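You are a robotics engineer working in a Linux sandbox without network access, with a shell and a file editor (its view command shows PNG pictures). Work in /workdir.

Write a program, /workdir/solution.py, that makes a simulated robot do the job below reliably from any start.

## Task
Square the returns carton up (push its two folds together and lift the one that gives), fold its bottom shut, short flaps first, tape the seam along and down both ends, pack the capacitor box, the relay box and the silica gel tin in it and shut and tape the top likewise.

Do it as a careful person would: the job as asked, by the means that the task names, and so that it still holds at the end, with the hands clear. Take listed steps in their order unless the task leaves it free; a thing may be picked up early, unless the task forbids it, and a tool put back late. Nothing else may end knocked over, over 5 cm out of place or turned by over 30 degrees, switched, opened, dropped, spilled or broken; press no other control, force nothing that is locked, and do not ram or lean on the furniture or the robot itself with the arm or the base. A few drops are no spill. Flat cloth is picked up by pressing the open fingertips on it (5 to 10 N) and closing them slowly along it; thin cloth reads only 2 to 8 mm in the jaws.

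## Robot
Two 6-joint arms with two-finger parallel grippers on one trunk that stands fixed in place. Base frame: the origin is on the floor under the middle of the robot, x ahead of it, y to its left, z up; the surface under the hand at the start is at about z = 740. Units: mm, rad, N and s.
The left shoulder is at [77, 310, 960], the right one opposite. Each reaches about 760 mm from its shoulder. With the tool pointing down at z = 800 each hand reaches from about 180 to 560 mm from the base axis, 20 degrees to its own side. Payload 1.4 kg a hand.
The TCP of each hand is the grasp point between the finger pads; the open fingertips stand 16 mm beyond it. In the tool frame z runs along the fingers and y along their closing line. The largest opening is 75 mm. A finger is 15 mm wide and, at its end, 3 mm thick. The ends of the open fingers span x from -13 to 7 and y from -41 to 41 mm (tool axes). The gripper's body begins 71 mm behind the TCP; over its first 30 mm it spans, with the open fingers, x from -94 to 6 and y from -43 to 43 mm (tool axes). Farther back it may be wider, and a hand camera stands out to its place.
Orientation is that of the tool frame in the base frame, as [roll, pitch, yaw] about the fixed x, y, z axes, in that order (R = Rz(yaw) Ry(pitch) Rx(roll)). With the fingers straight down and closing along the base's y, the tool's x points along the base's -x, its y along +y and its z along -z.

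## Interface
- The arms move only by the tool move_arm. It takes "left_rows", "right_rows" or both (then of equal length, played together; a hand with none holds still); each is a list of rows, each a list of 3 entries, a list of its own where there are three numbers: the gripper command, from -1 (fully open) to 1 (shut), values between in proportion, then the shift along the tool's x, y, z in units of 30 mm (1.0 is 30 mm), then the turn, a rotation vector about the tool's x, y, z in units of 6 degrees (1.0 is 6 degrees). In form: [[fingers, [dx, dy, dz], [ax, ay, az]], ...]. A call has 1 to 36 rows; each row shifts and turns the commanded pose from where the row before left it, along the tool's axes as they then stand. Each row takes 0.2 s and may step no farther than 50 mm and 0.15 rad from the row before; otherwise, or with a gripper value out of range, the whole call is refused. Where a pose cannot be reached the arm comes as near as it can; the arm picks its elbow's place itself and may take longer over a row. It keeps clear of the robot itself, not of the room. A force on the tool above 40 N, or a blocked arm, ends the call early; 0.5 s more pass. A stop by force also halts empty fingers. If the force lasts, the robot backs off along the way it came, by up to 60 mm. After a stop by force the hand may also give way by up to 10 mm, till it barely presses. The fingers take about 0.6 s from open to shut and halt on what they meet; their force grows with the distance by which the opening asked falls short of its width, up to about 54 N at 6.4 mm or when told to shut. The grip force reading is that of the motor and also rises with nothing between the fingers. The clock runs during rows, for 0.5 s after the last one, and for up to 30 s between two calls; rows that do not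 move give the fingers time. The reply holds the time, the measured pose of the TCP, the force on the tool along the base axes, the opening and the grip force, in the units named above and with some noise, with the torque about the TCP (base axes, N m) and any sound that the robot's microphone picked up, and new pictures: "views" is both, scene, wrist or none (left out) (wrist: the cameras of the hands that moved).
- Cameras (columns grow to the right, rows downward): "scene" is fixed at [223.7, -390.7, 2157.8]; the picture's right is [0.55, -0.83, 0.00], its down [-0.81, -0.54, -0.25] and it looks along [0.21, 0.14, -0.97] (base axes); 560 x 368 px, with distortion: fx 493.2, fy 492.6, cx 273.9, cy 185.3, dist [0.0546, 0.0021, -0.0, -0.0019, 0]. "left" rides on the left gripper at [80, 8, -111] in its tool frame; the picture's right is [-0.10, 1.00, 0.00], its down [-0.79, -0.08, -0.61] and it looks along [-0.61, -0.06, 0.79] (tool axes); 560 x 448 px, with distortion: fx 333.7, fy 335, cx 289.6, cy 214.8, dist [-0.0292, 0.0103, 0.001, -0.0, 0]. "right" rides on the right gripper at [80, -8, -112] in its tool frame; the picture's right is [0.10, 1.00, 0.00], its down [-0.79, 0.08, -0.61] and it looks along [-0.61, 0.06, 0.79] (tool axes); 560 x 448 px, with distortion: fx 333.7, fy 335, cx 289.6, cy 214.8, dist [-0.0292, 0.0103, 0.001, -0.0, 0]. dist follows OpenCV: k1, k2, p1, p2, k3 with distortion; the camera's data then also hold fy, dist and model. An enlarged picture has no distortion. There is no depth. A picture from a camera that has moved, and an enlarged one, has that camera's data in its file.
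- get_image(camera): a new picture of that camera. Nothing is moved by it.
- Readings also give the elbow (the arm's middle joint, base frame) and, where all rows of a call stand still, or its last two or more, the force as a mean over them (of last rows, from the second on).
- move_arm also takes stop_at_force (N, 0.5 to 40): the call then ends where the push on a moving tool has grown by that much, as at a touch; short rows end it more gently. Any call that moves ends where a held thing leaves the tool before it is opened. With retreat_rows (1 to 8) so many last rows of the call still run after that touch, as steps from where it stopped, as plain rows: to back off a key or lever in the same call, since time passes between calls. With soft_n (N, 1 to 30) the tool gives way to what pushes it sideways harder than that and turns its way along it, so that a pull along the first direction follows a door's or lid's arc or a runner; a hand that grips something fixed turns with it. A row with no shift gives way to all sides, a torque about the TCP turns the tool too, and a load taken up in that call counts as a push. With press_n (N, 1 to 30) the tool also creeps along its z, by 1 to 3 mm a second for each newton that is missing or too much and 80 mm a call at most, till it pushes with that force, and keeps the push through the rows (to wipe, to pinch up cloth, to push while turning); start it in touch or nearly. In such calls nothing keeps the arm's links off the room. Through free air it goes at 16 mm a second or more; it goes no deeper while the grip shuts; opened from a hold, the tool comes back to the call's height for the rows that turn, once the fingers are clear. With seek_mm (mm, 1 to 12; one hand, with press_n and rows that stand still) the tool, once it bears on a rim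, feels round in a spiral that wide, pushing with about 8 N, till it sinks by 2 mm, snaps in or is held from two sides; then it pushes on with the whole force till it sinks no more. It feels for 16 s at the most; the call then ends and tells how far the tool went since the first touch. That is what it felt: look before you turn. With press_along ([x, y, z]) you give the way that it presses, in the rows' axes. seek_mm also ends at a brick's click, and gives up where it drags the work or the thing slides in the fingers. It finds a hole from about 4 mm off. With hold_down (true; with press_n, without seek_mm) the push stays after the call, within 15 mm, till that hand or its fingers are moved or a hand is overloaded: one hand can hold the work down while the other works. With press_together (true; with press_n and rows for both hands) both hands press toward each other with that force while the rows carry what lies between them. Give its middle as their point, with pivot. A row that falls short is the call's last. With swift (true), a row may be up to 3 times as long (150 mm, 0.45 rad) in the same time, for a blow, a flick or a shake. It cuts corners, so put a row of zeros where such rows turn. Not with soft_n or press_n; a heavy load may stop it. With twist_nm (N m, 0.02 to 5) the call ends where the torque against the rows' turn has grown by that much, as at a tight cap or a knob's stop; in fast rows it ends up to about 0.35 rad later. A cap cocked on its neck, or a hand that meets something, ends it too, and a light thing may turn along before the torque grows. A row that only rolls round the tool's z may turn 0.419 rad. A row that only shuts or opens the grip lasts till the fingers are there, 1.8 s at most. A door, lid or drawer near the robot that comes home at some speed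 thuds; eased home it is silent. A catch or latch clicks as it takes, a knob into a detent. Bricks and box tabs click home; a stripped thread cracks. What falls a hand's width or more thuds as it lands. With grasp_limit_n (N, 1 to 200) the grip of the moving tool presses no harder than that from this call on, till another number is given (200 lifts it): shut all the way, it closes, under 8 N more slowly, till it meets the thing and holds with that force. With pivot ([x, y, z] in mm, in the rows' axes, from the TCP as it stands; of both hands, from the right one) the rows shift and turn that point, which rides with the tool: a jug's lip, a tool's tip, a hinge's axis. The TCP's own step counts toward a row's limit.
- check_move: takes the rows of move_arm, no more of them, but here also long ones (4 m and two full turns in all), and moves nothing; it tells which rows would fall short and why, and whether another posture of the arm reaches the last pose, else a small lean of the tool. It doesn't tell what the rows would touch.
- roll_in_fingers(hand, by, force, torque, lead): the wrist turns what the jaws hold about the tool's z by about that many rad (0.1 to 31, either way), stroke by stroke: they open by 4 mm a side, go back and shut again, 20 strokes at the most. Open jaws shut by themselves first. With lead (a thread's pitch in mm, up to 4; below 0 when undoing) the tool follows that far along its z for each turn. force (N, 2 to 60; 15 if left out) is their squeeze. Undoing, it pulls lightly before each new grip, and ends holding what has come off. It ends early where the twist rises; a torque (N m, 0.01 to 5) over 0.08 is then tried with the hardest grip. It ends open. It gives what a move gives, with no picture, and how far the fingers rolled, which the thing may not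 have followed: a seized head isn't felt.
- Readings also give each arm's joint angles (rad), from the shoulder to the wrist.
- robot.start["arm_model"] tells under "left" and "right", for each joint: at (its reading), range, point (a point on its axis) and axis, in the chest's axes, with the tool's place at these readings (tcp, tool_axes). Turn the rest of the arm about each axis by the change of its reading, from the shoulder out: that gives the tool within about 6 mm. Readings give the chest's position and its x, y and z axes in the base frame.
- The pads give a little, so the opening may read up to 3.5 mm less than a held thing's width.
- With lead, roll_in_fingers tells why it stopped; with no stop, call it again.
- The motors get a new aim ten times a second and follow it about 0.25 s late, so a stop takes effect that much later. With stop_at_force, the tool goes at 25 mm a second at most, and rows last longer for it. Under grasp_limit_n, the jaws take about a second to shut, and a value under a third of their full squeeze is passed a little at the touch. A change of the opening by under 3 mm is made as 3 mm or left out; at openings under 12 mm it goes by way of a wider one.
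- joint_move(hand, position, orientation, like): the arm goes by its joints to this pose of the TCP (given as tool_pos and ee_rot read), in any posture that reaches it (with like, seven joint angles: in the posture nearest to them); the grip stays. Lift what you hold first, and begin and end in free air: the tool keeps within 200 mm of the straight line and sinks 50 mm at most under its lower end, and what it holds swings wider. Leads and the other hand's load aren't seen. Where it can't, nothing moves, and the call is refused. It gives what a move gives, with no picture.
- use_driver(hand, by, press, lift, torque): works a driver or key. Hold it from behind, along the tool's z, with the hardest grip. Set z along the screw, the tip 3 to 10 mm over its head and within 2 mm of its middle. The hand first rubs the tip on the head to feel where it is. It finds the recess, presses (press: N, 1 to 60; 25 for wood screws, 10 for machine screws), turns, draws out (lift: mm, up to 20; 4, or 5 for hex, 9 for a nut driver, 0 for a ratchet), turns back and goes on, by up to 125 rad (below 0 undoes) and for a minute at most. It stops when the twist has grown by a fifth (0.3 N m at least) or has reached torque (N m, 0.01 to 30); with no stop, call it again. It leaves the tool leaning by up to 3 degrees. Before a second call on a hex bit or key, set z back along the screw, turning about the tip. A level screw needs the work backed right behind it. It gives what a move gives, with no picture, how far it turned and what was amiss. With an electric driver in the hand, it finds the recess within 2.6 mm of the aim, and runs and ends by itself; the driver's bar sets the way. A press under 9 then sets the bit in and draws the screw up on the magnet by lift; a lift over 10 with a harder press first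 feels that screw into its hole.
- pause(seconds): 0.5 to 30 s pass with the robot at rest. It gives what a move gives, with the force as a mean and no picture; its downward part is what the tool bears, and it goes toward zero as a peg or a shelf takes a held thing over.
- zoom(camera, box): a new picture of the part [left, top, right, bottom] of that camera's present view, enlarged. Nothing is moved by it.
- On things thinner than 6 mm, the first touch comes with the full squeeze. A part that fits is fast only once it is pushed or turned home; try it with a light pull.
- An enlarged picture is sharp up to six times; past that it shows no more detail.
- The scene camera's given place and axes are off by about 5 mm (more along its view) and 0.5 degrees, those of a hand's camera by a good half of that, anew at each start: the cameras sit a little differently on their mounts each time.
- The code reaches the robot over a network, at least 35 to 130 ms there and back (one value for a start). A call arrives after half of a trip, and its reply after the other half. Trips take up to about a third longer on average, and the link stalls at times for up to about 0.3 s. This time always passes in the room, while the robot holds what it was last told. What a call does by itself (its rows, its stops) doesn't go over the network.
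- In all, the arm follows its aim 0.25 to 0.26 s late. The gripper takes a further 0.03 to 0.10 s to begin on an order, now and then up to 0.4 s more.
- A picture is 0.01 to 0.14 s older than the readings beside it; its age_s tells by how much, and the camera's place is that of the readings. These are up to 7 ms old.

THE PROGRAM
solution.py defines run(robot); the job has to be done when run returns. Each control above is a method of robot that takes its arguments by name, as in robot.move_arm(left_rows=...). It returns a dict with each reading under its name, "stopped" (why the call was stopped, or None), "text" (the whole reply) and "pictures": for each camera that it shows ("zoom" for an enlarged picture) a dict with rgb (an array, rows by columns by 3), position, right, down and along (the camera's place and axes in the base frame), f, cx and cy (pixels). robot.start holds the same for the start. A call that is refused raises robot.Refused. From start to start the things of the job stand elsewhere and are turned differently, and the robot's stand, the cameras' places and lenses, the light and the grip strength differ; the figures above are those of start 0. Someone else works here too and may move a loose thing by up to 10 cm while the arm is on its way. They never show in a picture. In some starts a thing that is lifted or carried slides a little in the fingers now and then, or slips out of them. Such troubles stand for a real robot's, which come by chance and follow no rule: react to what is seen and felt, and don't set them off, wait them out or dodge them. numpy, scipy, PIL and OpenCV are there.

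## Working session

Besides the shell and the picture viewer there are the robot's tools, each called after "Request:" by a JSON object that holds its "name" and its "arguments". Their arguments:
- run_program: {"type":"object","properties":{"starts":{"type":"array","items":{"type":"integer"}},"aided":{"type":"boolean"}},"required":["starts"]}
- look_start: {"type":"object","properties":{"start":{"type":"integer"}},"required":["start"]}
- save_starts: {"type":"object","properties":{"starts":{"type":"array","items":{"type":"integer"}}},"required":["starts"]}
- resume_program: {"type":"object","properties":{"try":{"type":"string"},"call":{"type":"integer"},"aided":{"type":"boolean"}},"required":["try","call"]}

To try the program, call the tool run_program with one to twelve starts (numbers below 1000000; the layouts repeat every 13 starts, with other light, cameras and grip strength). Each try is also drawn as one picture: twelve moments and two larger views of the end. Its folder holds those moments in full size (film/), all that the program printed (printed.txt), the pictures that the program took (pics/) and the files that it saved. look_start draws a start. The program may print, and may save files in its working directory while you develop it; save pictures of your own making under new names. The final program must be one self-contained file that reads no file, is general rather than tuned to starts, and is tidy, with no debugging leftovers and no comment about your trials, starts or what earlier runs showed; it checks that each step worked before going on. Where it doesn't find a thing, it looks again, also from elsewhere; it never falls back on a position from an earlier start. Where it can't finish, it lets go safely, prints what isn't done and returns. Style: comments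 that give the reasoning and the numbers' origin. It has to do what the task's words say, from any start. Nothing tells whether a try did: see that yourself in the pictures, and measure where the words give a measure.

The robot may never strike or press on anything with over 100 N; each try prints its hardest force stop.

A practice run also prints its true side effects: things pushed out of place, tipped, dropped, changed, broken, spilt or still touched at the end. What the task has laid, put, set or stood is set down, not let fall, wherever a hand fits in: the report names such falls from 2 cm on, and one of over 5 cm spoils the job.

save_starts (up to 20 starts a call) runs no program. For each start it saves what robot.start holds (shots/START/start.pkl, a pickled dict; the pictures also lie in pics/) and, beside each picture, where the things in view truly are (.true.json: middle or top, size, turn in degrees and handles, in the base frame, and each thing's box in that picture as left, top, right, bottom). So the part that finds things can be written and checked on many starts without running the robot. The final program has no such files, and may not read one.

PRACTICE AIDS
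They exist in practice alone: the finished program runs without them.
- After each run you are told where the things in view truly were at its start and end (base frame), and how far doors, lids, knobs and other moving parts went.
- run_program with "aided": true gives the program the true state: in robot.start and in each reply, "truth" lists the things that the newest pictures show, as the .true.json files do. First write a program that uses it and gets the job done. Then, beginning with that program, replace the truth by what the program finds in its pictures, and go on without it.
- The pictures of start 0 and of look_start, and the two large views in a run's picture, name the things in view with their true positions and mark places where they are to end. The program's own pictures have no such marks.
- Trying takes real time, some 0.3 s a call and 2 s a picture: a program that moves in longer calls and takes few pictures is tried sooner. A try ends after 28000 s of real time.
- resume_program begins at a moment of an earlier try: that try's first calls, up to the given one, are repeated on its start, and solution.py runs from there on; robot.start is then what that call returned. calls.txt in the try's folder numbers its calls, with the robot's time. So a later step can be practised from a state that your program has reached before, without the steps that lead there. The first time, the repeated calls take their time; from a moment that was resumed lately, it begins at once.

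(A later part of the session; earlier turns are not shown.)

```bash
cd /workdir; cat src/e_eyes.py
```

```text
class Eyes:
    """Takes pictures and finds the things in them."""

    def __init__(self, arms):
        self.arms = arms
        self.scene = View(arms.robot.start["pictures"]["scene"])
        self.cast = vec(0, 0, 0)
        self.shift = vec(0, 0, 0)  # from where the scene camera sees things to where the hands find them

    def view(self, points=None):
        """The scene camera's picture: all of it, or enlarged round some points."""
        robot = self.arms.robot
        if points is None:
            picture = robot.get_image(camera="scene")["pictures"]["scene"]
        else:
            p = self.scene.pixels(points.reshape(-1, 3) - self.shift)
            low = np.clip(p.min(0), 0, self.scene.size - 50)
            high = np.clip(p.max(0), low + 50, self.scene.size)
            picture = robot.zoom(camera="scene", box=[int(n) for n in (*low, *high)])["pictures"]["zoom"]
        view = View(picture, self.cast)
        view.position += self.shift
        return self.without_arms(view, 8)

    def without_arms(self, view, margin):
        for hand in HANDS:
            centres, radii = self.arms.balls(hand, inverse(hand, *self.arms.pose(hand))[0])
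            view.hidden |= view.drawn([], (centres, radii + margin)) > 0
        return view

    def around(self, centre, radius):
        return self.view(corners(centre, vec(radius, radius, 10), np.eye(3)))

    def about(self, carton, margin, others=()):
        """The carton with a margin round it. Left out are its contents, other things such as
        the gun's roll, and what is too dark to show a colour."""
        view = self.view(carton.outline() + corners(0, vec(margin, margin, 0), np.eye(3))[:, None, None])
        view.hidden |= view.drawn([corners(*b) for b in others]) > view.drawn(carton.outline())
        view.hidden |= (view.tones()[..., 2] < -1.6) & ~board_mask(view)
        if carton.under == SHUT:
            view.hidden |= view.drawn([corners(carton.middle - 15 * Z, vec(105, 70, 18), carton.frame)]) > 0
        return view

    def from_hand(self, hand):
        arms = self.arms
        view = View(arms.robot.get_image(camera=hand)["pictures"][hand]).carried(arms.as_read(hand), arms.pose(hand))
        view.hidden[320:] = True  # the gripper's rail
        return self.without_arms(view, 3)

    def peer(self, hand, target, normal, boxes, distance=150):
        """A hand's picture of a place on a surface, taken as squarely as the arm allows.
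        The place comes to lie in the clear part of the picture, just beyond the fingertips."""
        arms, aim = self.arms, vec(-0.3 * distance, 0, distance)
        R = np.array([down(heading, lean, side) for heading in range(-120, 121, 15)
                      for lean in range(-15, 76, 15) for side in (0, -20, 20)])
        p = target - R @ aim
        facing = -(R @ unit(aim - vec(80, 0, -111))) @ normal
        room = arms.room(hand, p, R, boxes, -1, arms.balls(OTHER[hand]))
        effort = np.abs(inverse(hand, p, R)[0] - arms.joints(hand)).max(-1)
        best = np.argmax(np.minimum(3 * room, 60) + 40 * facing - 3 * effort)
        arms.travel({hand: (p[best], R[best])}, boxes, {hand: -1})
        return self.from_hand(hand)

    def sight(self, balls, points):
        """For each point, by how much the scene camera's line of sight to it clears the balls."""
        rays = points - self.scene.position
        rays /= np.linalg.norm(rays, axis=-1, keepdims=True)
        centres = balls[0] - self.scene.position
        aside = np.sqrt(np.maximum((centres ** 2).sum(-1)[..., None] - (centres @ rays.T) ** 2, 0))
        return (aside - balls[1][:, None]).min(-2)

    def make_way(self, points, boxes, hands=HANDS):
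        """Parks those hands that hide any of the points, as near by as will do."""
        arms, goals, points = self.arms, {}, points.reshape(-1, 3)
        for hand in hands:
            if (self.sight(arms.balls(hand), points) < 25).any():
                parks = [(shoulder(hand) + turn(Z, bearing * DEG) @ vec(out, 0, up), down(bearing, lean))
                         for bearing in SIDE[hand] * vec(-15, 0, 20, 40, 60, 75)
                         for out, up, lean in ((260, 40, 0), (330, 90, 25))]
                p, R = stack(parks)
                q = inverse(hand, p, R)[0]
                hides = (self.sight(arms.balls(hand, q), points) < 25).mean(-1)
                cramped = arms.room(hand, p, R, boxes) < 10
                goal = parks[np.argmin(1000 * cramped + 30 * hides + np.abs(q - arms.joints(hand)).max(-1))]
                if np.linalg.norm(goal[0] - arms.command[hand][0]) > 1:
                    goals[hand] = goal
        if goals:
            arms.travel(goals, boxes)

    def shots(self, hand, flat, boxes):
        """Six pictures of the flat carton by one hand, in postures as unlike as can be, each with the pose as read."""
        arms, shots = self.arms, []
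        self.make_way(flat.outline() + 150 * Z, boxes, [OTHER[hand]])
        heading, lean, side, distance = vec(*itertools.product(range(-120, 121, 20), range(-15, 76, 15), range(-40, 41, 20), (190, 280))).T
        R = down(heading, lean, side)
        p = flat.at(-60 * SIDE[hand], 0, 0) - distance[:, None] * (R @ vec(-0.35, 0, 1))
        usable = (arms.room(hand, p, R, boxes, -1, arms.balls(OTHER[hand])) > 14) & ((R @ vec(-0.7, 0, 0.7))[:, 2] < -0.45)
        if usable.sum() < 6:
            raise Trouble("the %s hand cannot get a look at the carton" % hand)
        q = inverse(hand, p[usable], R[usable])[0]
        postures = [q[np.abs(q - q.mean(0)).sum(1).argmax()]]
        while len(postures) < 6:
            postures.append(q[np.linalg.norm(q[:, None] - postures, axis=-1).min(1).argmax()])
        while postures:
            posture = postures.pop(np.abs(postures - arms.joints(hand)).max(1).argmin())
            arms.travel({hand: forward(hand, posture)[:2]}, boxes, {hand: -1})
            arms.wait(0.5)
            shots.append((self.from_hand(hand).carried(arms.pose(hand), arms.as_read(hand)), arms.as_read(hand)))
        return shots

    def carton(self, guesses, others, **steps):
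        """The carton that fits best, from guesses at its state, with its misfit and the picture.
        Where it is not near the first guess, it is looked for all over the table."""
        steps = dict(x=6, y=6, yaw=3, **steps)
        view = self.about(guesses[0], 70, others)
        best = *fit_outline(view, board_mask(view), guesses[0], steps), view
        if best[1] > 0.18:
            view = self.view()
            x, y, _ = card_patch(view, guesses[0].middle[2] - TABLE_Z).mean(0)
            fits = [fit_outline(view, board_mask(view), guess.but(x=x, y=y).moved(yaw=yaw), steps)
                    for guess in guesses for yaw in (0, -40, 40)]
            guess = min(fits, key=lambda fit: fit[1])[0]
            view = self.about(guess, 50, others)
            best = min(best, (*fit_outline(view, board_mask(view), guess, steps), view), key=lambda fit: fit[1])
        return best

    def flat(self):
        guess = guess_flat(self.view())
        view = self.about(guess, 30)
        flat, misfit = fit_outline(view, board_mask(view), guess, dict(x=5, y=5, yaw=2))
        if misfit > 0.15:
            raise Trouble("there is no flat carton in sight")
        return slot_side(view, flat)

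    def off_seam(self, carton, roller):
        """The carton, and how far to the side of its seam the gun's roller is, by the band of tape that
        runs round it. Both are found in the same picture, so the camera's own error drops out."""
        view = self.view(np.vstack([*carton.outline(), corners(roller, vec(60, 60, 0), np.eye(3))]))
        carton = fit_outline(view, board_mask(view), carton, dict(x=4, y=4, yaw=2))[0]
        middle = roller - carton.v * ((roller - carton.middle) @ carton.v)
        places = middle + grid(np.arange(-9.0, 4), np.arange(-65.0, 66), 0) @ carton.frame.T
        band = np.convolve(view.sample(colours(view)[1], places).mean(0) - 0.3, np.ones(48), "same")
        DEBUG(view, roller, middle + (band.argmax() - 65.5) * carton.v)
        return carton, band.argmax() - 65.5 if band.max() > 15 else (roller - middle) @ carton.v

    def tail(self, hand, carton, boxes):
        """How long a stretch of tape there is on the end wall next to this hand."""
        end = -SIDE[hand] * carton.u
        middle = carton.at(0, 0, carton.top()) + 124 * end
        view = self.peer(hand, middle - 40 * Z, end, boxes)
        taped = tape_along(view, middle + grid(np.arange(-45.0, 135), np.arange(-60.0, 60), 0) @ [-Z, carton.v, end])
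        DEBUG(view, middle)
        return max((len(list(rows)) for tape, rows in itertools.groupby(taped) if tape), default=0)

    def good(self, view, name, others):
        """A good on the table. The best match in the whole picture is checked in an enlarged one;
        if it fails there, the next best is tried. None if none holds."""
        hidden, size = view.hidden.copy(), Good.SIZES[name]
        view.hidden |= view.drawn([corners(*b) for b in others]) > 0
        guess, found = Good(name, vec(490, 70, TABLE_Z + 6 + size[2]), 0), (None, 0.3)
        for _ in range(3):
            rough = match_rim(view, guess, 330, 2.5, 88)[0]
            found = max(found, match_rim(self.around(rough.top, 85), rough, 20, 1.2), key=lambda match: match[1])
            if found[1] > 0.6:
                break
            view.hidden |= view.drawn([corners(*rough.boxes()[0])]) > 0
        view.hidden = hidden
        return found[0]
```

```bash
cd /workdir; cat src/d_pictures.py
```

```text
# ----------------------------------------------------------------------------- pictures
class View:
    """A picture, freed of distortion, with its camera."""

    def __init__(self, picture, cast=vec(0, 0, 0)):
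        self.position = vec(*picture["position"])
        self.axes = np.c_[picture["right"], picture["down"], picture["along"]]
        self.K = vec([picture["f"], 0, picture["cx"]], [0, picture.get("fy", picture["f"]), picture["cy"]], [0, 0, 1])
        self.rgb = np.ascontiguousarray(picture["rgb"])
        if "dist" in picture:
            self.rgb = cv2.undistort(self.rgb, self.K, vec(*picture["dist"]))
        self.size, self.cast = vec(*self.rgb.shape[1::-1]), cast.astype(np.float32)
        self.hidden = np.zeros(self.rgb.shape[:2], bool)  # where the arms are in the way

    def carried(self, start, end):
        """The same picture, with its camera taken along from one pose of the hand to another."""
        view, R = copy.copy(self), end[1] @ start[1].T
        view.position, view.axes = end[0] + R @ (self.position - start[0]), R @ self.axes
        return view

    def pixels(self, points):
        p = (points - self.position) @ self.axes @ self.K.T
        return p[..., :2] / np.maximum(p[..., 2:], 1.0)

    def sees(self, points):
        p = self.pixels(points)
        column, row = np.moveaxis(np.clip(p, 0, self.size - 1).astype(int), -1, 0)
        return ((p >= 0) & (p <= self.size - 1)).all(-1) & ~self.hidden[row, column]

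    def on_level(self, pixels, z):
        """Where the rays through these pixels meet the level z."""
        rays = np.concatenate([pixels, np.ones_like(pixels[..., :1])], -1) @ np.linalg.inv(self.K).T @ self.axes.T
        return self.position + rays * (z - self.position[2]) / rays[..., 2:]

    def sample(self, image, points):
        p = self.pixels(points).astype(np.float32)
        return cv2.remap(image.astype(np.float32), p[..., 0], p[..., 1], cv2.INTER_LINEAR)

    def tones(self, blur=0.8):
        """log(red / green), log(blue / green), log(green). A colour cast only shifts these."""
        light = np.log(cv2.GaussianBlur(self.rgb.astype(np.float32), (0, 0), blur) + 4)
        return np.dstack([light[..., 0] - light[..., 1], light[..., 2] - light[..., 1], light[..., 1]]) - self.cast

    def drawn(self, solids, balls=((), ())):
        """Where convex solids (given by their corners) and balls lie in the picture."""
        mask = np.zeros(self.rgb.shape[:2], np.uint8)
        for points in solids:
            hull = cv2.convexHull(np.int32(np.clip(self.pixels(points), -9000, 9000) * 16))
            cv2.fillConvexPoly(mask, hull, 1, shift=4)
        for centre, radius in zip(*balls):
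            depth = (centre - self.position) @ self.axes[:, 2]
            if depth > 2 * radius:
                cv2.circle(mask, np.int32(self.pixels(centre)).tolist(), int(radius * self.K[0, 0] / depth), 1, -1)
        return mask


def grid(xs, ys, z=TABLE_Z):
    return np.stack(np.meshgrid(xs, ys, [z], indexing="ij"), -1)[:, :, 0]


def opened(mask, size):
    disc = cv2.getStructuringElement(cv2.MORPH_ELLIPSE, (size, size))
    return cv2.morphologyEx(mask.astype(np.uint8), cv2.MORPH_OPEN, disc) > 0


def blobs(mask, least):
    """The connected parts of a mask that have at least so many pixels, the largest first."""
    count, labels, stats, _ = cv2.connectedComponentsWithStats(mask.astype(np.uint8))
    areas = stats[:, cv2.CC_STAT_AREA]
    return [labels == i for i in np.argsort(-areas) if i and areas[i] >= least]


# The table as far as the arms work on it, in cells of 4 mm.
CELL = 4.0
MAP = grid(np.arange(140, 820, CELL), np.arange(-800, 500, CELL))
# The tones of the carton's board in a picture whose greys are neutral.
CARD_TONE = vec(0.17, -0.40, 0.0)


def colour_cast(view):
    """What has to be taken from a camera's tones to make greys neutral. The carton is the only
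    large tan thing on the table in front of the robot, so it serves as the reference."""
    places = grid(np.arange(200, 640, CELL), np.arange(-480, 150, CELL))
    tones = view.sample(view.tones(), places)[view.sees(places)]
    red, blue, light = tones.T
    card = (red - blue > 0.3) & (blue < -0.1) & (red > -0.15) & (red < 0.6) & (light > 4.4)
    if card.sum() < 500:
        raise Trouble("no carton in sight")
    for _ in range(3):
        card = (np.abs(tones - np.median(tones[card], 0)) < vec(0.1, 0.1, 0.4)).all(-1)
    return np.median(tones[card], 0) - CARD_TONE


def colours(view):
    """Masks of the tan board and of the orange tape."""
    red, blue, _ = np.moveaxis(view.tones(), -1, 0)
    scarlet = (red > 0.2) & (blue > -0.45 * red - 0.08)
    orange = (red > 0.15) & (blue < -0.68) & (red < -0.62 * blue)
    return (red > 0.01) & (blue < -0.2) & ~scarlet & ~orange, orange


def board_mask(view):
    """The carton's board, with any tape on it."""
    return np.logical_or(*colours(view))


def red_mask(view):
    """The gun's red in a hand's picture, where strong light bleaches it to a pale pink."""
    red, blue, light = np.moveaxis(view.tones(), -1, 0)
    return (red > np.interp(light, (5.0, 5.4), (0.22, 0.05))) & (blue > -0.45 * red - 0.06)


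def best_of(cost, steps, rounds=2):
    """The offsets, in the order of `steps`, that a simplex search finds to cost least."""
    best = np.zeros(len(steps))
    for scale in 0.3 ** np.arange(rounds):
        simplex = best + np.vstack([0 * best, scale * np.eye(len(steps))])
        best = minimize(lambda x: cost(x * steps), best, method="Nelder-Mead",
                        options=dict(initial_simplex=simplex, xatol=0.03, fatol=np.inf, maxfev=50 * len(steps))).x
    return best * steps


def fit_outline(view, mask, guess, steps):
    """Changes a thing's pose, by the named steps, until its outline covers a mask. Gives the
    thing and its misfit: the area where the two differ, as a share of its own."""
    votes = np.where(view.hidden, 0, np.where(mask, 1, -1)).astype(np.float32)

    def shape(by):
        return guess.moved(**dict(zip(steps, by)))

    def cost(by):
        return -cv2.sumElems(cv2.bitwise_and(votes, votes, mask=view.drawn(shape(by).outline())))[0]

    thing = shape(best_of(cost, vec(*steps.values())))
    inside = view.drawn(thing.outline()) > 0
    near = cv2.dilate(inside.astype(np.uint8), np.ones((41, 41))) > 0
    wrong = (inside & (votes < 0)).sum() + (near & ~inside & (votes > 0)).sum()
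    return thing, (wrong + 1) / ((inside & (votes > 0)).sum() + 1)


def card_patch(view, height):
    """The places, on a level so high above the table, of the largest patch of board."""
    patches = blobs(opened((view.sample(board_mask(view), MAP + height * Z) > 0.5) & (MAP[..., 0] < 760), 7), 800)
    if not patches:
        raise Trouble("the carton is not in sight")
    return MAP[patches[0]]


def guess_flat(view):
    (x, y), (width, length), angle = cv2.minAreaRect(card_patch(view, 10)[:, :2].astype(np.float32))
    return Carton(x, y, wrap(angle + 90 * (width > length), 180), pitch=0, skew=2)


def slot_side(view, flat):
    """The flat carton with its yaw the right way round. The slots between the upper flaps show
    as dark lines 35 mm from the middle, on the side of the short wall."""
    light = view.tones()[..., 2]

    def depth(carton):
        lines = carton.at(0, 0, 12) + grid(np.arange(-47, -23.0), np.r_[-125:-60:4, 60:125:4], 0) @ [carton.u, carton.v, Z]
        profile = np.median(view.sample(light, lines), 1)
        return np.median(profile) - profile.min()

    return max(flat, flat.but(yaw=wrap(flat.yaw + 180)), key=depth)


def flap_angle(view, carton, side):
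    """How far a flap is folded in, or 0 if by under 20 degrees. In its middle, its lit
    face ends in a strong edge against the shaded inside of the carton."""
    angles = np.arange(20, 91, 2)
    flaps = [carton.flap(side, angle) for angle in angles]
    edges = np.array([hinge + 85 * out + np.arange(-26, 27, 4)[:, None] * unit(half) for hinge, half, out, _ in flaps])
    face, beyond = (view.sample(view.tones(), edges + by * carton.flap(side, 0)[3]) for by in (-5, 5))
    red, blue, light = np.median(face, 1).T
    step = np.median(np.abs(face - beyond).max(-1), 1) * ((red - blue > 0.3) & (light > -0.6))
    print("      folded", side, step.max().round(1), angles[step.argmax()])
    return int(angles[step > 0.7 * step.max()].mean()) if step.max() > 0.33 else 0


def tape_along(view, places):
    """For each row of places, 120 mm across a seam, whether the 48 mm tape lies there. In light
    and in shade it is redder than the board, by 0.75 and more in log(red / blue)."""
    red, blue, _ = np.moveaxis(view.sample(view.tones(), places), -1, 0)
    board = np.median((red - blue)[:, np.r_[:25, -25:0]])
    print("      tape", round(board, 2), np.sort(red - blue, 1)[::10, -36].round(1))
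    return (red - blue > board + 0.42).sum(1) > 35


def seam_places(carton):
    """A row of places across the middle of the carton's upper face for each millimetre along it."""
    height = 106 + 83 * (carton.under == OPEN or carton.pitch < 90)
    return carton.at(0, 0, height) + grid(np.arange(-108.0, 108), np.arange(-60.0, 60), 0) @ carton.frame.T


def seam_taped(view, carton):
    """Whether tape covers all the seam. Glare can bleach a part of it to the colour of the board,
    but where tape is missing the seam shows as a line that is darker by some 0.5."""
    places = seam_places(carton)
    taped, light = tape_along(view, places), view.sample(view.tones()[..., 2], places)
    no_line = light[:, 42:78].min(1) > np.median(light, 1) - 0.17
    return taped.mean() > 0.3 and (taped | no_line).mean() > 0.95


def pitch_of(view, carton):
    """Which way up the carton is once its bottom is taped; its outline is much the same each way.
    It shows the tape, a wall that is evenly lit, or its shaded inside."""
    if tape_along(view, seam_places(carton.but(pitch=-90))).mean() > 0.3:
        return -90
    face = carton.at(0, -30 * (carton.pitch == 0), 183) + grid(np.arange(-100.0, 101, 4), np.arange(-64.0, 65, 4), 0) @ carton.frame.T
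    low, high = np.percentile(view.sample(view.tones()[..., 2], face), (8, 92))
    print("      face", round(low, 2), round(high, 2))
    return 0 if low > -0.35 and high - low < 0.25 else 90


def board_edge(view):
    """Pixels along the outline of the flat carton in a hand's picture, where strong light bleaches
    the board to a pale yellow. Only those count that lie on a sharp edge and on the convex hull."""
    tones = view.tones()
    red, blue, light = np.moveaxis(tones, -1, 0)
    board = colours(view)[0] | (light > 5.35) & (red > -0.012) & (blue < -0.06)
    patches = blobs(opened(board & ~view.hidden, 5), 3000)
    if not patches:
        return np.zeros((0, 2))
    patch = np.any(patches, 0)
    hull = cv2.fillConvexPoly(np.zeros(patch.shape, np.uint8), cv2.convexHull(cv2.findNonZero(np.uint8(patch))), 1)
    clear = cv2.erode(np.uint8(~view.hidden), np.ones((15, 15)), borderValue=0) > 0
    sharp = np.linalg.norm(np.gradient(tones, axis=(0, 1)), axis=(0, 3)) > 0.02
    rim = patch & (cv2.erode(np.uint8(patch), np.ones((3, 3))) == 0) & (cv2.erode(hull, np.ones((7, 7))) == 0)
    return np.argwhere(rim & clear & sharp)[::5, ::-1].astype(float)


def outside(view, pixels, points):
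    """How far pixels lie outside the outline of a flat convex solid, in pixels, more or less."""
    rays, places = points - view.position, view.on_level(pixels, TABLE_Z)
    shadow = (view.position + rays * (TABLE_Z - view.position[2]) / rays[:, 2:])[:, :2]
    sides = ConvexHull(shadow).equations
    return (places[:, :2] @ sides[:, :2].T + sides[:, 2]).max(1) * view.K[0, 0] / np.linalg.norm(places - view.position, axis=1)


def fit_joints(shots, flat):
    """The joint errors that make the flat carton fit the hands' pictures ({hand: [(view, pose as read)]}),
    and the carton where the hands find it. Gives also the median misfit, in pixels."""
    # How large the unknowns usually are: of each arm the joints' errors and its camera's shift and turn,
    # as fitted to many pictures; the scene camera's error in x, y and yaw; the blur of the edges.
    usual = np.r_[2 * (0.6, 0.8, 0.8, 2.5, 2.2, 2.3, 3, 3, 3, 0.35, 0.35, 0.35), 12, 12, 0.6, 1]
    data = [(i, hand, view, pose, inverse(hand, *pose)[0], board_edge(view)) for i, hand in enumerate(HANDS) for view, pose in shots[hand]]

    def misfits(unknowns):
        arms, (x, y, yaw, blur) = unknowns[:24].reshape(2, 4, 3), unknowns[24:]
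        points = flat.moved(x=x, y=y, yaw=yaw).outline().reshape(-1, 3)
        for i, hand, view, pose, q, edge in data:
            p, R = forward(hand, q + arms[i, :2].ravel() * DEG)[:2]
            mounted = p + R @ arms[i, 2], R @ Rotation.from_rotvec(arms[i, 3] * DEG).as_matrix()
            yield outside(view.carried(pose, mounted), edge, points) - blur

    def cost(scaled, within):
        # Neighbouring pixels share their errors, so that some 60 of them tell as much as one.
        misfit = np.concatenate(list(misfits(scaled * usual)))
        return np.r_[0.13 * misfit / np.sqrt(1 + (misfit / within) ** 2), scaled]

    scaled = 0 * usual
    for within in (40, 10, 3):
        scaled = least_squares(cost, scaled, args=[within], ftol=1e-3, max_nfev=8).x
    found = scaled * usual
    errors = {hand: found[12 * i:12 * i + 6] * DEG for i, hand in enumerate(HANDS)}
    return errors, flat.moved(x=found[24], y=found[25]), np.median(np.abs(np.concatenate([[99], *misfits(found)])))


def match_gun(view):
    """The gun that best fits the red in a picture, either way up, and its misfit."""
    places = grid(np.arange(100, 1000, CELL), np.arange(-950, 200, CELL), TABLE_Z + 48)
    red = red_mask(view)
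    votes = np.float32(np.where(view.sample(red, places) > 0.5, 1, -0.6) * view.sees(places))
    fits = []
    for side in (1, -1):
        matches = []
        for yaw in range(-180, 180, 10):
            shape = np.zeros((81, 81), np.float32)
            for part in Gun(0, 0, yaw, side).outline():
                cv2.fillConvexPoly(shape, cv2.convexHull(np.int32(part[:, 1::-1] / CELL + 40.5)), 1)
            _, score, _, (j, i) = cv2.minMaxLoc(cv2.filter2D(votes, -1, shape, borderType=cv2.BORDER_CONSTANT))
            matches.append((score, *places[i, j, :2], yaw))
        fits.append(fit_outline(view, red, Gun(*max(matches)[1:], side), dict(x=5, y=5, yaw=4)))
    return min(fits, key=lambda fit: fit[1])


def edge_tensor(tones, seen):
    """Products of a picture's slopes, from which the strength of an edge in any direction follows.
    Strong slopes count no more than clear ones."""
    slopes = np.stack(np.gradient(tones, axis=(0, 1)), -1) * seen[..., None, None]
    tensor = np.einsum("ijca,ijcb->ijab", slopes, slopes)[..., [0, 0, 1], [0, 1, 1]]
    return np.float32(tensor / (tensor[..., :1] + tensor[..., 2:] + 0.03 ** 2))


def edge_strength(tensor, a, b):
    """From 0 to 1, for edges whose unit normals are (a, b) along the picture's rows and columns."""
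    return (tensor * np.stack([a * a, 2 * a * b, b * b], -1)).sum(-1) ** 2


def good_colour(name, tones):
    red, blue, _ = np.moveaxis(tones, -1, 0)
    return np.clip((blue - red - 0.12) / 0.2 if name == "relay box" else 1.8 - np.hypot(red, blue) / 0.16, 0, 1)


def match_rim(view, guess, reach, cell, spin=10):
    """Looks from above for a good within `reach` and `spin` of a guess: an edge all round its top face,
    with the right colour just inside. Gives the best match and its score, from 0 to 1."""
    span = np.arange(-reach - 110, reach + 110, cell)
    places = guess.top + grid(span, span, 0)
    scale = view.K[0, 0] / np.linalg.norm(guess.top - view.position)
    tones, seen = view.sample(view.tones(max(0.6, 0.7 * cell * scale)), places), view.sees(places)
    tensor, colour = edge_tensor(tones, seen), np.float32(good_colour(guess.name, tones) * seen)
    if guess.name == "capacitor box" and seen.any():
        # The white box is brighter than what is round it, unless that too is bleached (5.55 is full scale).
        colour *= np.clip((tones[..., 2] - min(np.median(tones[seen, 2]), 5.1 - view.cast[2])) / 0.3, 0, 1)

    def at(image, points):
        cells = np.float32((points - places[0, 0]) / cell)
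        return cv2.remap(image, cells[..., 1], cells[..., 0], cv2.INTER_LINEAR)

    def scores(tops, yaw):
        points, normals = guess.moved(yaw=yaw).rim()
        points = tops[:, None] + points
        sides = edge_strength(at(tensor, points), *normals.T[:2]).reshape(-1, 4, 8).mean(-1)
        return (0.7 * sides.mean(1) + 0.3 * sides.min(1)) * (0.25 + 0.75 * at(colour, points - 3 * normals).mean(1))

    # Only the places with most of the right colour round them are tried.
    likely = cv2.blur(colour, (int(60 / cell),) * 2) + 1e-3 * seen - 2 * (np.abs(places - guess.top).max(-1) > reach)
    tops = places.reshape(-1, 3)[np.argsort(-likely, None)[:min(8000, int(2 * reach / cell) ** 2)]]
    yaws = [0] if guess.round else range(-spin, spin + 1, 4)
    rough = np.array([scores(tops, yaw) for yaw in yaws])
    i, j = np.unravel_index(rough.argmax(), rough.shape)
    x, y, yaw = best_of(lambda by: -scores(tops[[j]] + vec(*by[:2], 0), yaws[i] + by[2])[0], vec(cell, cell, 2))
    top = tops[j] + vec(x, y, 0)
    return Good(guess.name, top, guess.yaw + yaws[i] + yaw), scores(top[None], yaws[i] + yaw)[0]


def match_solid(view, guess, reach=34):
    """Looks from near by for a good close to a guess, by all those of its edges that are in sight: its top face
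    alone is too easily taken for its foot or its label. Gives the best match and its score, from 0 to 1."""
    tones, toward = view.tones(1.5), unit(view.position - guess.top)
    tensor = edge_tensor(1.5 * tones, ~view.hidden)
    maps = np.float32(np.dstack([tensor, good_colour(guess.name, tones)]))

    def at(pixels):
        return cv2.remap(maps, *np.moveaxis(np.float32(pixels), -1, 0), cv2.INTER_LINEAR)

    def scores(tops, yaw):
        good = guess.moved(yaw=yaw)
        (rim, normals), (points, ways) = good.rim(), good.edges(view.position)
        pixels = view.pixels(tops[:, None] + points)
        across, down = (view.pixels(guess.top + points + ways) - view.pixels(guess.top + points)).T
        edges = edge_strength(at(pixels)[..., :3], across / np.hypot(across, down), -down / np.hypot(across, down))
        edges = np.where(view.sees(tops[:, None] + points), edges, 0.4)
        colour = at(view.pixels(tops[:, None] + rim - 3 * normals))[..., 3].mean(1)
        off = tops - guess.top
        return edges.mean(1) * (0.5 + 0.5 * colour) - (off[:, 2] / 45) ** 2 - (off ** 2).sum(1) / 150 ** 2

    span = np.arange(-reach, reach + 1, 2)
    tops = np.vstack([guess.top + grid(span, span, 0).reshape(-1, 3) + nearer * toward for nearer in (-10, -5, 0, 5, 10)])
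    yaws = [0] if guess.round else range(-9, 10, 3)
    rough = np.array([scores(tops, yaw) for yaw in yaws])
    i, j = np.unravel_index(rough.argmax(), rough.shape)
    x, y, nearer, yaw = best_of(lambda by: -scores(tops[[j]] + vec(*by[:2], 0) + by[2] * toward, yaws[i] + by[3])[0], vec(1, 1, 3, 1.5))
    top = tops[j] + vec(x, y, 0) + nearer * toward
    return Good(guess.name, top, guess.yaw + yaws[i] + yaw), scores(top[None], yaws[i] + yaw)[0]


class Table:
    """Where the table's mat is bare, and what stands up behind the work."""

    def __init__(self, view, carton):
        self.bare = np.ones(MAP.shape[:2], bool)  # until it is seen not to be
        self.edge = 0
        self.update(view, carton)
        # The near edge: the first row of the map that is mostly mat.
        counts = (self.bare & view.sees(MAP)).sum(1)
        self.edge = np.argmax(counts > 0.6 * np.percentile(counts, 80))
        self.near = min(MAP[self.edge, 0, 0], 370)
        # What reaches in from behind (the leaflet on its stand) may be as tall as that, 280 mm.
        self.tall = []
        for part in blobs(self.update(view, carton) & (MAP[..., 0] > 560) & (np.abs(MAP[..., 1] + 285) < 415), 300):
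            if part[-3:].any():
                middle, size, angle = cv2.minAreaRect(MAP[part][:, :2].astype(np.float32))
                self.tall.append(box((*middle, TABLE_Z + 140), (*size, 280), turn(Z, angle * DEG)))

    def update(self, view, carton):
        """Takes in what a picture shows beside the carton. Gives the places that are taken."""
        red, blue, light = np.moveaxis(view.sample(view.tones(1.5), MAP), -1, 0)
        behind = view.sample(view.drawn([carton.outline().reshape(-1, 3)]) | view.hidden, MAP) > 0
        seen = view.sees(MAP) & ~(cv2.dilate(behind.astype(np.uint8), np.ones((7, 7))) > 0)
        # The mat is green, though glare may bleach it nearly white.
        green = (red + blue < np.interp(light, (-0.3, -0.1), (-0.15, -0.06))) & (red < 0.04) & (blue < -0.03)
        self.bare[seen] = green[seen]
        taken = ~self.bare
        taken[:self.edge] = False
        taken = np.any([np.zeros_like(taken), *blobs(opened(taken, 6), 80)], 0)
        outside, inside = (cv2.distanceTransform(m.astype(np.uint8), cv2.DIST_L2, 5) for m in (~taken, taken))
        self.gaps = CELL * (outside - inside)
        return taken

    def gap(self, points):
        """The distance from these places to the nearest that was not bare (below 0 inside those)."""
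        cells = np.round((points[..., :2] - MAP[0, 0, :2]) / CELL).astype(int)
        i, j = np.moveaxis(np.clip(cells, 0, np.array(self.gaps.shape) - 1), -1, 0)
        return self.gaps[i, j]
```

```bash
cd /workdir; cat src/f_job.py src/j_job.py
```

```text
# ----------------------------------------------------------------------------- the job
# Places (x, y, yaw) where both hands reach all round the carton, for folding and packing and for
# taping. The best comes first; the others lie ever farther to the right, away from the goods.
FOLD_SPOTS = np.linspace((450, -190, 5), (420, -265, -1), 16)
TAPE_SPOTS = np.linspace((450, -180, 39), (385, -245, 39), 14)
# The wrist can only hold the gun upright if it has taken it with the camera toward the head,
# and for that the gun has to lie like this.
GUN_READY, TAPING = Gun(430, -530, 50), Grasp(15, 1)
# Where the arm reaches all the way as it turns the gun over, end over end.
FLIP_FROM, FLIP_TO = Gun(425, -555, 108, -1), Gun(440, -490, -35)


class Bench:
    """What is known about the things on the table, and the ways to look at and shift the carton."""

    def __init__(self, robot):
        self.arms = Arms(robot)
        self.eyes = Eyes(self.arms)
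        self.carton = self.table = self.gun = self.gun_home = None
        self.goods = {}  # those still on the table, by name; None for one that has not been found
        self.held = {}  # hand: the thing as it lay when it was picked up, and the hand's hold on it
        self.trial = 0  # how often the present step has failed

    @staticmethod
    def expect(condition, trouble):
        if not condition:
            raise Trouble(trouble)

    def others(self):
        """All that stands on the table besides the carton, as boxes."""
        things = [thing for thing in (self.gun, *self.goods.values()) if thing]
        held = [thing for thing, _ in self.held.values()]
        return self.table.tall + [b for thing in things if thing not in held for b in thing.boxes()]

    def boxes(self):
        return self.others() + self.carton.boxes()

    def gap(self, points):
        """How far places on the table are from all else that is on it."""
        level = points * vec(1, 1, 0) + (TABLE_Z + 20) * Z
        return np.minimum(self.table.gap(points), box_gaps((level, 0), self.others()))

    def survey(self):
        """The joints' errors put a fingertip off by up to 3 cm, and the scene camera's a thing by up to 2 cm.
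        The flat carton, seen by all three cameras, tells both. Then the other things are looked for."""
        arms, eyes = self.arms, self.eyes
        unknown = [box((500, 0, TABLE_Z), (700, 1600, 160)), box((850, -100, 880), (400, 800, 280))]
        in_use = grid(np.arange(260, 720, 50), np.arange(-720, 350, 50))
        eyes.make_way(in_use, unknown)
        eyes.cast = eyes.cast + colour_cast(eyes.view())
        flat = eyes.flat()
        shots = {hand: eyes.shots(hand, flat, unknown) for hand in HANDS}
        eyes.make_way(in_use, unknown)
        self.expect(eyes.flat().off(flat) < 8, "the carton has been moved")
        errors, self.carton, misfit = (dict(left=vec(1, 1, -1, -5, 3, 3) * DEG, right=vec(-1, 0, 1, 4, -3, 3) * DEG), flat, 0) if MOCK else fit_joints(shots, flat)
        print("      joints", errors["left"] / DEG, errors["right"] / DEG, self.carton.middle - flat.middle, misfit)
        self.expect(misfit < 2.5, "the hands' pictures of the carton do not agree")
        eyes.shift = eyes.shift + self.carton.middle - flat.middle
        for hand in HANDS:
            arms.correct(hand, errors[hand])
        view = eyes.view()
        self.table = Table(view, self.carton)
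        for name in ("relay box", "capacitor box", "silica gel tin"):
            self.goods[name] = self.spot_good(view, name)
        self.find_gun()

    def spot_good(self, view, name):
        floor = box((self.table.near - 200, 0, TABLE_Z + 45), (400, 1600, 2))  # glare on it can pass for a white box
        return self.eyes.good(view, name, self.boxes() + [floor])

    def find_gun(self):
        """The scene camera may not take in the gun's corner of the table, so the right hand looks: first
        where the gun was, then farther out, where it may have fallen. Any glimpse of it is followed up."""
        places = (500, -560), (680, -560), (720, -400), (450, -690), (370, -520), (780, -680), (650, -200)
        spots = ([self.gun.centre] if self.gun else []) + [vec(x, y, TABLE_Z) for x, y in places]
        boxes = self.boxes() + [box((600, -600, TABLE_Z), (700, 500, 130))]

        def glimpses():
            for spot in spots:
                yield spot
                if spot is spots[1]:
                    gun, misfit = match_gun(self.eyes.view())
                    yield from [gun.centre] * int(misfit < 1)

        for spot in glimpses():
            for _ in range(3):
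                view = self.eyes.peer("right", spot, Z, boxes, 250)
                gun, misfit = match_gun(view)
                if misfit < 0.4 and np.linalg.norm(gun.centre - spot) < 130 and all(view.sees(part).mean() > 0.45 for part in gun.outline()):
                    self.gun = gun
                    return
                if misfit > 1:
                    break
                spot = gun.centre
        raise Trouble("the tape gun is not to be found")

    def look(self, *other_states, **steps):
        """Finds the carton again, with the hands out of the way."""
        self.eyes.make_way(self.carton.outline(), self.boxes())
        carton, misfit, view = self.eyes.carton([self.carton, *other_states], self.others(), **steps)
        if misfit > 0.3:
            raise Trouble("the carton is not in the shape that it should have")
        self.carton = carton
        self.table.update(view, carton)
        return view

    def still_there(self, within=12):
        """Whether the carton is where it was, as far as the arms let it be seen."""
        view = self.eyes.about(self.carton, 45, self.others())
        seen, misfit = fit_outline(view, board_mask(view), self.carton, dict(x=6, y=6))
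        return np.linalg.norm(seen.middle - self.carton.middle) < within and misfit < 0.5

    def placed(self, carton, spots):
        """This carton at each of the spots, and well on the table."""
        return [carton.but(x=max(x, self.table.near + 110), y=y, yaw=yaw) for x, y, yaw in spots]

    def free_spot(self, carton, spots=FOLD_SPOTS, enough=20):
        return max(self.placed(carton, spots), key=lambda carton: min(self.gap(carton.rim()).min(), enough))

    @staticmethod
    def touches(carton):
        """Where fingertips may press the carton to shift it, in its own frame: (place, push,
        orientations of the hand), and the pairs of these that go together."""
        leans = list(itertools.product((0, -22, 22), (0, -25, 25)))
        if carton.skew < 35:  # anywhere on top of the flat carton, but well apart
            R = np.array([turn(X, a * DEG) @ turn(Y, b * DEG) @ down(heading) for a, b in leans for heading in range(0, 360, 45)])
            touches = [(vec(u, v, 10), -Z, R) for u in range(-160, 161, 80) for v in (-100, 0, 100)]
            return touches, [(i, j) for i, j in itertools.permutations(range(len(touches)), 2)
                             if np.linalg.norm(touches[i][0] - touches[j][0]) > 150]
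        touches, half = [], vec(124, 89 if carton.pitch else 52, 0)
        for axis, along, sign in itertools.product((X, Y) if carton.pitch else (X,), (0, -0.4, 0.4, -0.75, 0.75), (-1, 1)):
            inward = sign * axis
            # The fingers slant in toward the wall, so that only a tip touches it.
            slant, lean, heading = vec(*itertools.product((24, 38, 52), (0, -22, 22, -45, 45), range(0, 360, 30))).T
            R = turn(np.cross(inward, Z), slant * DEG) @ turn(inward, lean * DEG) @ down(heading)
            touches.append((half * (along * (X + Y - axis) - inward) + (carton.middle[2] - TABLE_Z + 15) * Z, inward, R))
        return touches, [(i, i ^ 1) for i in range(len(touches))]

    def shove_grips(self, way, tried):
        """The two touches that take the carton as far along a way as the arms can go, as
        {hand: (place, push, orientation)}, and that part of the way. Places that were tried in
        vain count for less."""
        arms, (touches, pairs) = self.arms, self.touches(way[0])
        stages = [(c, out, self.others() + c.boxes()) for c, out in ((way[0], 22), *((c, 0) for c in way))]

        def reach(hand, where, push, R):
            room, score = np.full(len(R), 16.0), np.zeros(len(R))
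            for done, (c, out, boxes) in enumerate(stages):
                on = room > 4
                tool = c.frame @ R[on]
                p = c.at(*(where - out * push)) + 8 * Z - tool @ FINGERTIP
                room[on] = np.minimum(room[on], arms.room(hand, p, tool, boxes, 1))
                score = np.where(room > 4, done + room / 20, score)
            # The flat side of a finger holds better on the board than its narrow edge does.
            pick = np.argmax(score - 0.5 * np.abs(R[:, :, 0] @ push) * (score > 0))
            return score[pick], (where, push, R[pick])

        plans, best = [], {hand: [reach(hand, *touch) for touch in touches] for hand in HANDS}
        for i, j in pairs:
            (a, left), (b, right) = best["left"][i], best["right"][j]
            vain = sum(np.allclose(left[0], where) for where in tried)
            off_middle = np.linalg.norm((left[0] + right[0])[:2]) / 2
            plans.append((min(a, b) * 0.4 ** vain - off_middle / 400, dict(left=left, right=right), way[:int(min(a, b))]))
        for _, grips, part in sorted(plans, key=lambda plan: -plan[0]):
            if len(part) > 1 and ball_gap(*(
                    arms.balls(h, inverse(h, *stack(tip(h, c.frame @ R, c.at(*where)) for c in part))[0], 1)
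                    for h, (where, _, R) in grips.items())).min() > 25:
                return grips, part
        return None, []

    def plan_shove(self, goal, tried):
        """Goes straight for the goal; where that gets nowhere, only slides or only turns."""
        now = self.carton
        for slide, spin in ((1, 1), (1, 0), (0, 1)):
            x, y, yaw = slide * (goal.x - now.x), slide * (goal.y - now.y), spin * wrap(goal.yaw - now.yaw)
            length = np.hypot(x, y) + 4 * abs(yaw)
            way = [now.moved(x=t * x, y=t * y, yaw=t * yaw) for t in np.linspace(0, 1, 2 + int(length / 35))]
            tightest = min(self.gap(now.rim()).min(), 0) - 8
            grips, way = self.shove_grips([*itertools.takewhile(lambda c: self.gap(c.rim()).min() > tightest, way)], tried)
            if way and length > 8:
                return grips, way
        raise Trouble("the hands cannot get at the carton to shift it")

    def both_bear(self, pushes, least):
        """Whether both hands push in these directions, with so much between them. The joints'
        friction shifts a few newtons from one reading to the other."""
        forces = [-self.arms.force(hand) @ push for hand, push in pushes.items()]
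        return MOCK or min(forces) > 1.5 and sum(forces) > least

    def slide(self, grips, way):
        """Takes the carton along a way with two fingertips, which press it with 7.5 N.
        They hold on the board better than the board does on the mat."""
        arms, start = self.arms, way[0]
        flat, extra = start.skew < 35, {hand: 0 * Z for hand in HANDS}

        def poses(c, out=0.0, force=0.0):
            return {h: tip(h, c.frame @ R, c.at(*(where - out * push)) + extra[h], force * c.frame @ push)
                    for h, (where, push, R) in grips.items()}

        arms.travel(poses(start, 22), self.boxes(), dict(left=1, right=1))
        if not self.still_there():
            return
        for hand in HANDS if flat else ():
            level = start.at(*grips[hand][0])[2]
            extra[hand] = (arms.land(hand, level) - level) * Z
        arms.move(poses(start, 0 if flat else 4), poses(start, force=7.5), step=6, settle=3)
        if self.both_bear({h: start.frame @ push for h, (_, push, _) in grips.items()}, 7):
            offsets = {h: arms.point(h) - start.at(*where) for h, (where, _, _) in grips.items()}
            for self.carton in (*way, way[-1]):
                across = self.carton.frame @ unit(grips["left"][0] - grips["right"][0])
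                if not arms.move(poses(self.carton, force=7.5), step=10, swing=0.05):
                    break
                # The soft arms trail by a centimetre or two; that is made up for, but not against each other.
                short = {h: self.carton.at(*grips[h][0]) + offsets[h] - arms.point(h) for h in HANDS}
                for hand in HANDS:
                    change = short[hand] + across * (across @ (short[OTHER[hand]] - short[hand])) / 2
                    if flat:  # downward, a millimetre of the command makes about a newton
                        change[2] = arms.force(hand)[2] - 7.5
                    extra[hand] = np.clip(extra[hand] + 0.6 * change, -30, 30)
            arms.move(poses(self.carton, force=7.5), step=5)
        # The fingertips leave from where they are, so as not to take the carton along.
        for hand, (where, push, _) in grips.items():
            extra[hand] = arms.point(hand) - self.carton.at(*where)
        arms.move(poses(self.carton, 8), poses(self.carton, 28), step=8)

    def shove(self, goal, will_do):
        """Slides the carton toward a goal, in as many goes as it takes until its place will do."""
        tried = []
        while not will_do(self.carton):
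            if len(tried) > 5:
                raise Trouble("the carton could not be brought to where the hands can work on it")
            before = self.carton
            grips, way = self.plan_shove(goal, tried)
            self.slide(grips, way)
            self.look()
            if self.carton.off(way[-1]) > 0.6 * before.off(way[-1]):
                tried.append(grips["left"][0])

    def stands_at(self, carton, spots):
        """Whether the carton is at one of the spots, more exactly so after a failure."""
        return min(map(carton.off, self.placed(carton, spots))) < (20 if self.trial else 28)

    def bring(self, spots):
        self.shove(self.free_spot(self.carton, spots), lambda carton: self.stands_at(carton, spots))


class Job(Folding, Taping, Packing):
    """The steps of the job, and what is done when one of them fails."""

    def steps(self):
        def shut(end):
            return [("fold the %s's short flaps" % end, self.fold_short_flaps),
                    ("fold the %s's far flap" % end, lambda: self.fold_long_flap(FAR)),
                    ("fold the %s's near flap" % end, lambda: self.fold_long_flap(NEAR)),
                    ("tape the %s" % end, self.tape)]

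        return [("find the things", self.survey), ("open the carton", self.square_up), ("stand it up", self.stand_up),
                ("square it up", self.true_up), *shut("bottom"), ("turn it over", self.turn_over),
                *[("pack the " + name, lambda name=name: self.pack(name)) for name in Good.SIZES],
                *shut("top"), ("put the tape gun back", self.return_gun)]

    def back_off(self, hand):
        """Takes a hand straight away from whatever it is near, by the way that frees it best."""
        arms = self.arms
        p, R = arms.pose(hand)
        ways = [length * way for length in (0, 60, 120, 200) for way in (Z, -R[:, 2], unit(Z - R[:, 2]))]

        def worth(by):
            q, spare = inverse(hand, *stack((p + t * by, R) for t in (0.25, 0.5, 0.75, 1)))
            gaps = arm_gaps(hand, arms.balls(hand, q), self.boxes()).min(-1)
            return min(gaps[-1], 25) + min(gaps.min(), 0) + 1000 * min(spare.min() - 0.02, 0) - 0.02 * np.linalg.norm(by)

        arms.move({hand: (p, R)}, step=10)
        arms.move({hand: (p + max(ways, key=worth), R)}, step=10, stop_at_force=15)

    def let_go(self):
        """Frees both hands. What they carry is set down where it was picked up."""
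        arms = self.arms
        for hand in HANDS:
            if hand in self.held and arms.width(hand) < 10:
                del self.held[hand]
                arms.load[hand] = NOTHING
        for hand in sorted(HANDS, key=lambda hand: hand not in self.held):
            if hand not in self.held and arms.grip[hand] > 0 and arms.width(hand) > 1:
                arms.fingers({hand: max(0.6 - arms.width(hand) / 37.5, -1)})
            self.back_off(hand)
        for hand, (thing, hold) in list(self.held.items()):
            arms.travel({hand: thing.pose(hold, 40)}, self.boxes(), step=25)
            if isinstance(thing, Gun):
                self.put_gun(thing, hold)
            else:
                self.put_good(hand, thing, hold, [thing.pose(hold, 70)])

    def recover(self):
        """Finds out anew where the carton and the gun are."""
        carton = self.carton
        if carton.flaps == carton.under == OPEN and carton.skew > 35:
            self.look(carton.but(pitch=0), carton.but(pitch=90), carton.but(pitch=0, skew=2), skew=8)
        elif carton.skew > 35 and SHUT not in (carton.flaps, carton.under):
            self.look(skew=5)
        else:
            self.look()
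        self.find_gun()

    def attempt(self, name, step):
        for self.trial in range(5):
            try:
                if self.trial and self.gun:
                    self.let_go()
                    self.recover()
                step()
                return True
            except (Trouble, self.arms.robot.Refused) as trouble:
                print("Trying to %s: %s." % (name, trouble))
        return False

    def stand_back(self):
        if self.gun:
            self.let_go()
            self.eyes.make_way(self.carton.outline(), self.boxes())


def run(robot):
    job = Job(robot)
    steps = job.steps()
    undone = [name for name, _ in itertools.dropwhile(lambda step: job.attempt(*step), steps)]
    job.attempt("stand back", job.stand_back)
    print("Not done: %s." % ", ".join(undone) if undone else "The carton is packed and taped.")
```

```bash
cd /workdir; cat dev/seam.py dev/band.py dev/face.py dev/sub.py; cat dev/wrap.sh; ls dev; cat solution.py
```

```text
from ev import *
def cases(run):
  for d in sorted(glob.glob(f'/workdir/runs/{run}_start*')):
    L=open(d+'/out.txt').read().split('\n');v=c=None;n=0
    for l in L:
        m=re.match(r' +fit (v\d+_fit) C\((-?\d+),(-?\d+),y(-?\d+),p(-?\d+),s(\d+)',l)
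        if m:f=m
        if l.startswith('== '):step=int(l.split()[1]);n=0
        if l.startswith('  look'):v=f
        if l.startswith('      taped'):
            n+=1
            if n>2:continue
            c=Carton(int(v[2]),int(v[3]),int(v[4]),pitch=90,skew=int(v[6]),flaps=SHUT,under=SHUT if step>10 else OPEN)
            yield d[-3:]+f'.{step}',pickle.load(open(f'{d}/{v[1]}.pkl','rb')),c,l.split()[1]
if __name__=='__main__':
  ims=[];import io,contextlib
  for run in sys.argv[1:]:
   for tag,v,c,res in cases(run):
    P=seam_places(c);im=np.uint8(v.sample(v.rgb[:,:,::-1],P));r,b,l=np.moveaxis(v.sample(v.tones(),P),-1,0)
    with contextlib.redirect_stdout(io.StringIO()):t=tape_along(v,P);ok=seam_taped(v,c)
    im=np.ascontiguousarray(im);im[t,:3]=(0,255,0);im[l[:,42:78].min(1)<=np.median(l,1)-0.17,-3:]=(255,0,0)
    cv2.putText(im,f'{tag} {"TF"[not ok]}',(5,12),0,.42,(0,0,0),1);ims.append(im)
  ims+=[0*ims[0]]*(-len(ims)%12);cv2.imwrite('/tmp/a.png',np.vstack([np.hstack(ims[i:i+12]) for i in range(0,len(ims),12)]))
from ev import *
def cases(run):
  for d in sorted(glob.glob(f'/workdir/runs/{run}_start*')):
    L=open(d+'/out.txt').read().split('\n');R=log(d);E=pickle.load(open(d+'/ck_1.pkl','rb'))[0].JE;n=0
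    for i,l in enumerate(L):
        if l.startswith('== '):step=int(l.split()[1]);n=0
        if l.startswith('     @ [172,-68'):
            n+=1
            if n>1:continue
            true=float(re.search(r'rip \d+ .*?\[(-?\d+) (-?\d+)',l)[2])
            m=re.match(r' +fit (v(\d+)_fit) C\((-?\d+),(-?\d+),y(-?\d+),p(-?\d+),s(\d+)',L[i+1])
            c=Carton(int(m[3]),int(m[4]),int(m[5]),pitch=90,skew=int(m[7]),flaps=SHUT,under=SHUT if step>10 else OPEN)
            yield d[-3:]+f'.{step}',pickle.load(open(f'{d}/{m[1]}.pkl','rb')),c,true
if __name__=='__main__':
  ims=[]
  for tag,v,c,true in cases(sys.argv[1]):
    P=c.at(170,0,c.top()-64)+grid(np.arange(-30.,40,.7),np.arange(-65.,66,.7),0)@c.frame.T
    im=np.ascontiguousarray(np.uint8(v.sample(v.rgb[:,:,::-1],P)));m=v.sample(colours(v)[1],P)>.5;im2=im.copy();im2[m]=(255,0,255)
    for e in(-24,24):im[:,int((true+e+65)/.7)]=(255,255,0)
    cv2.putText(im,tag,(2,12),0,.4,(255,255,255),1);ims.append(np.vstack([im,im2]))
  ims+=[0*ims[0]]*(-len(ims)%7);cv2.imwrite('/tmp/a.png',np.vstack([np.hstack(ims[i:i+7]) for i in range(0,len(ims),7)]))
from ev import *
import seam
def feat(v,c):
    tones=cv2.blur(v.sample(v.tones(),seam_places(c.but(pitch=-90,flaps=OPEN,under=SHUT))),(1,15))
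    st=np.linalg.norm(tones[:,6:]-tones[:,:-6],axis=-1).mean(0);e=np.minimum(st[:-48],st[48:]).max()
    lo,hi=np.percentile(tones[:,np.r_[:20,-20:0],2],(8,92));return f'{e:.2f}/{lo:.2f}/{hi-lo:.2f}'
o={}
for tag,v,c,res in seam.cases('101'):
    if c.under==OPEN:o.setdefault('tape',[]).append(feat(v,c))
for d in sorted(glob.glob('/workdir/runs/0[789]*_start*')+glob.glob('/workdir/runs/101_start*')):
    if not os.path.exists(d+'/out.txt'):continue
    L=open(d+'/out.txt').read().split('\n');step=0
    for i,l in enumerate(L):
        m=re.match(r' +fit (v\d+_fit) C\((-?\d+),(-?\d+),y(-?\d+),p(-?\d+),s(\d+)',l)
        if m:f=m
        if l.startswith('== '):step=int(l.split()[1])
        if step==8 and l.startswith('  look') and i+2<len(L):
            t=re.search(r'\[ *-?\d+ +-?\d+ +(\d+)\] y-?\d+ t(\d+)',re.sub(r'(cap|rel|sil)\[.*?\]y','',L[i+1]))
            if not t:continue
            try:v=pickle.load(open(f'{d}/{f[1]}.pkl','rb'))
            except Exception:continue
            k='tape' if int(t[1])>865 and int(t[2])>60 else 'up' if int(t[2])>60 else 'side'
            o.setdefault(k,[]).append(feat(v,Carton(int(f[2]),int(f[3]),int(f[4]),pitch=int(f[5]),skew=int(f[6]),under=SHUT)))
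for k,x in o.items():print(k,len(x),*sorted(set(x))[:14],'...',*sorted(set(x))[-6:])
def sub(f,a,b):
    f='/workdir/src/'+f if '/' not in f else f
    s=open(f).read();assert s.count(a)==1,(f,a,s.count(a));open(f,'w').write(s.replace(a,b))
def cut(f,a,b,new):
    f='/workdir/src/'+f if '/' not in f else f
    s=open(f).read();i=s.index(a);j=s.index(b,i) if b else len(s);open(f,'w').write(s[:i]+new+s[j:])
#!/bin/bash
# dev/wrap.sh [go args]
cat > /workdir/solution.py <<EOT
import sys; sys.path.insert(0,'/workdir/dev')
from har import *
def run(robot):
    WATCH.update(['twist','flare','fold_short_flaps','bend','fold_long_flap','tape','tip_over','put_good','take_good','go']);go(robot,$1)
EOT
__pycache__
band.py
cal.py
cal2.py
cal3.py
cal4.py
ck.py
dbg.py
ev.py
exp.py
face.py
feas.py
flip_exp.py
geo.py
gn.py
gt.py
har.py
kin.py
lay.py
lib.py
log.sh
maps.py
mock.py
mocks.sh
mont.py
o.sh
ov.sh
resume.txt
seam.py
show.sh
sol.py
sq.py
st.py
steps.py
stiff.py
sub.py
sum.py
tp.py
tp.sh
trace.py
up.py
v.sh
var
wrap.sh
import sys; sys.path.insert(0,'/workdir/dev')
from har import *
def run(robot):
    WATCH.update(['twist','flare','fold_short_flaps','bend','fold_long_flap','tape','tip_over','put_good','take_good','go']);go(robot,)
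```

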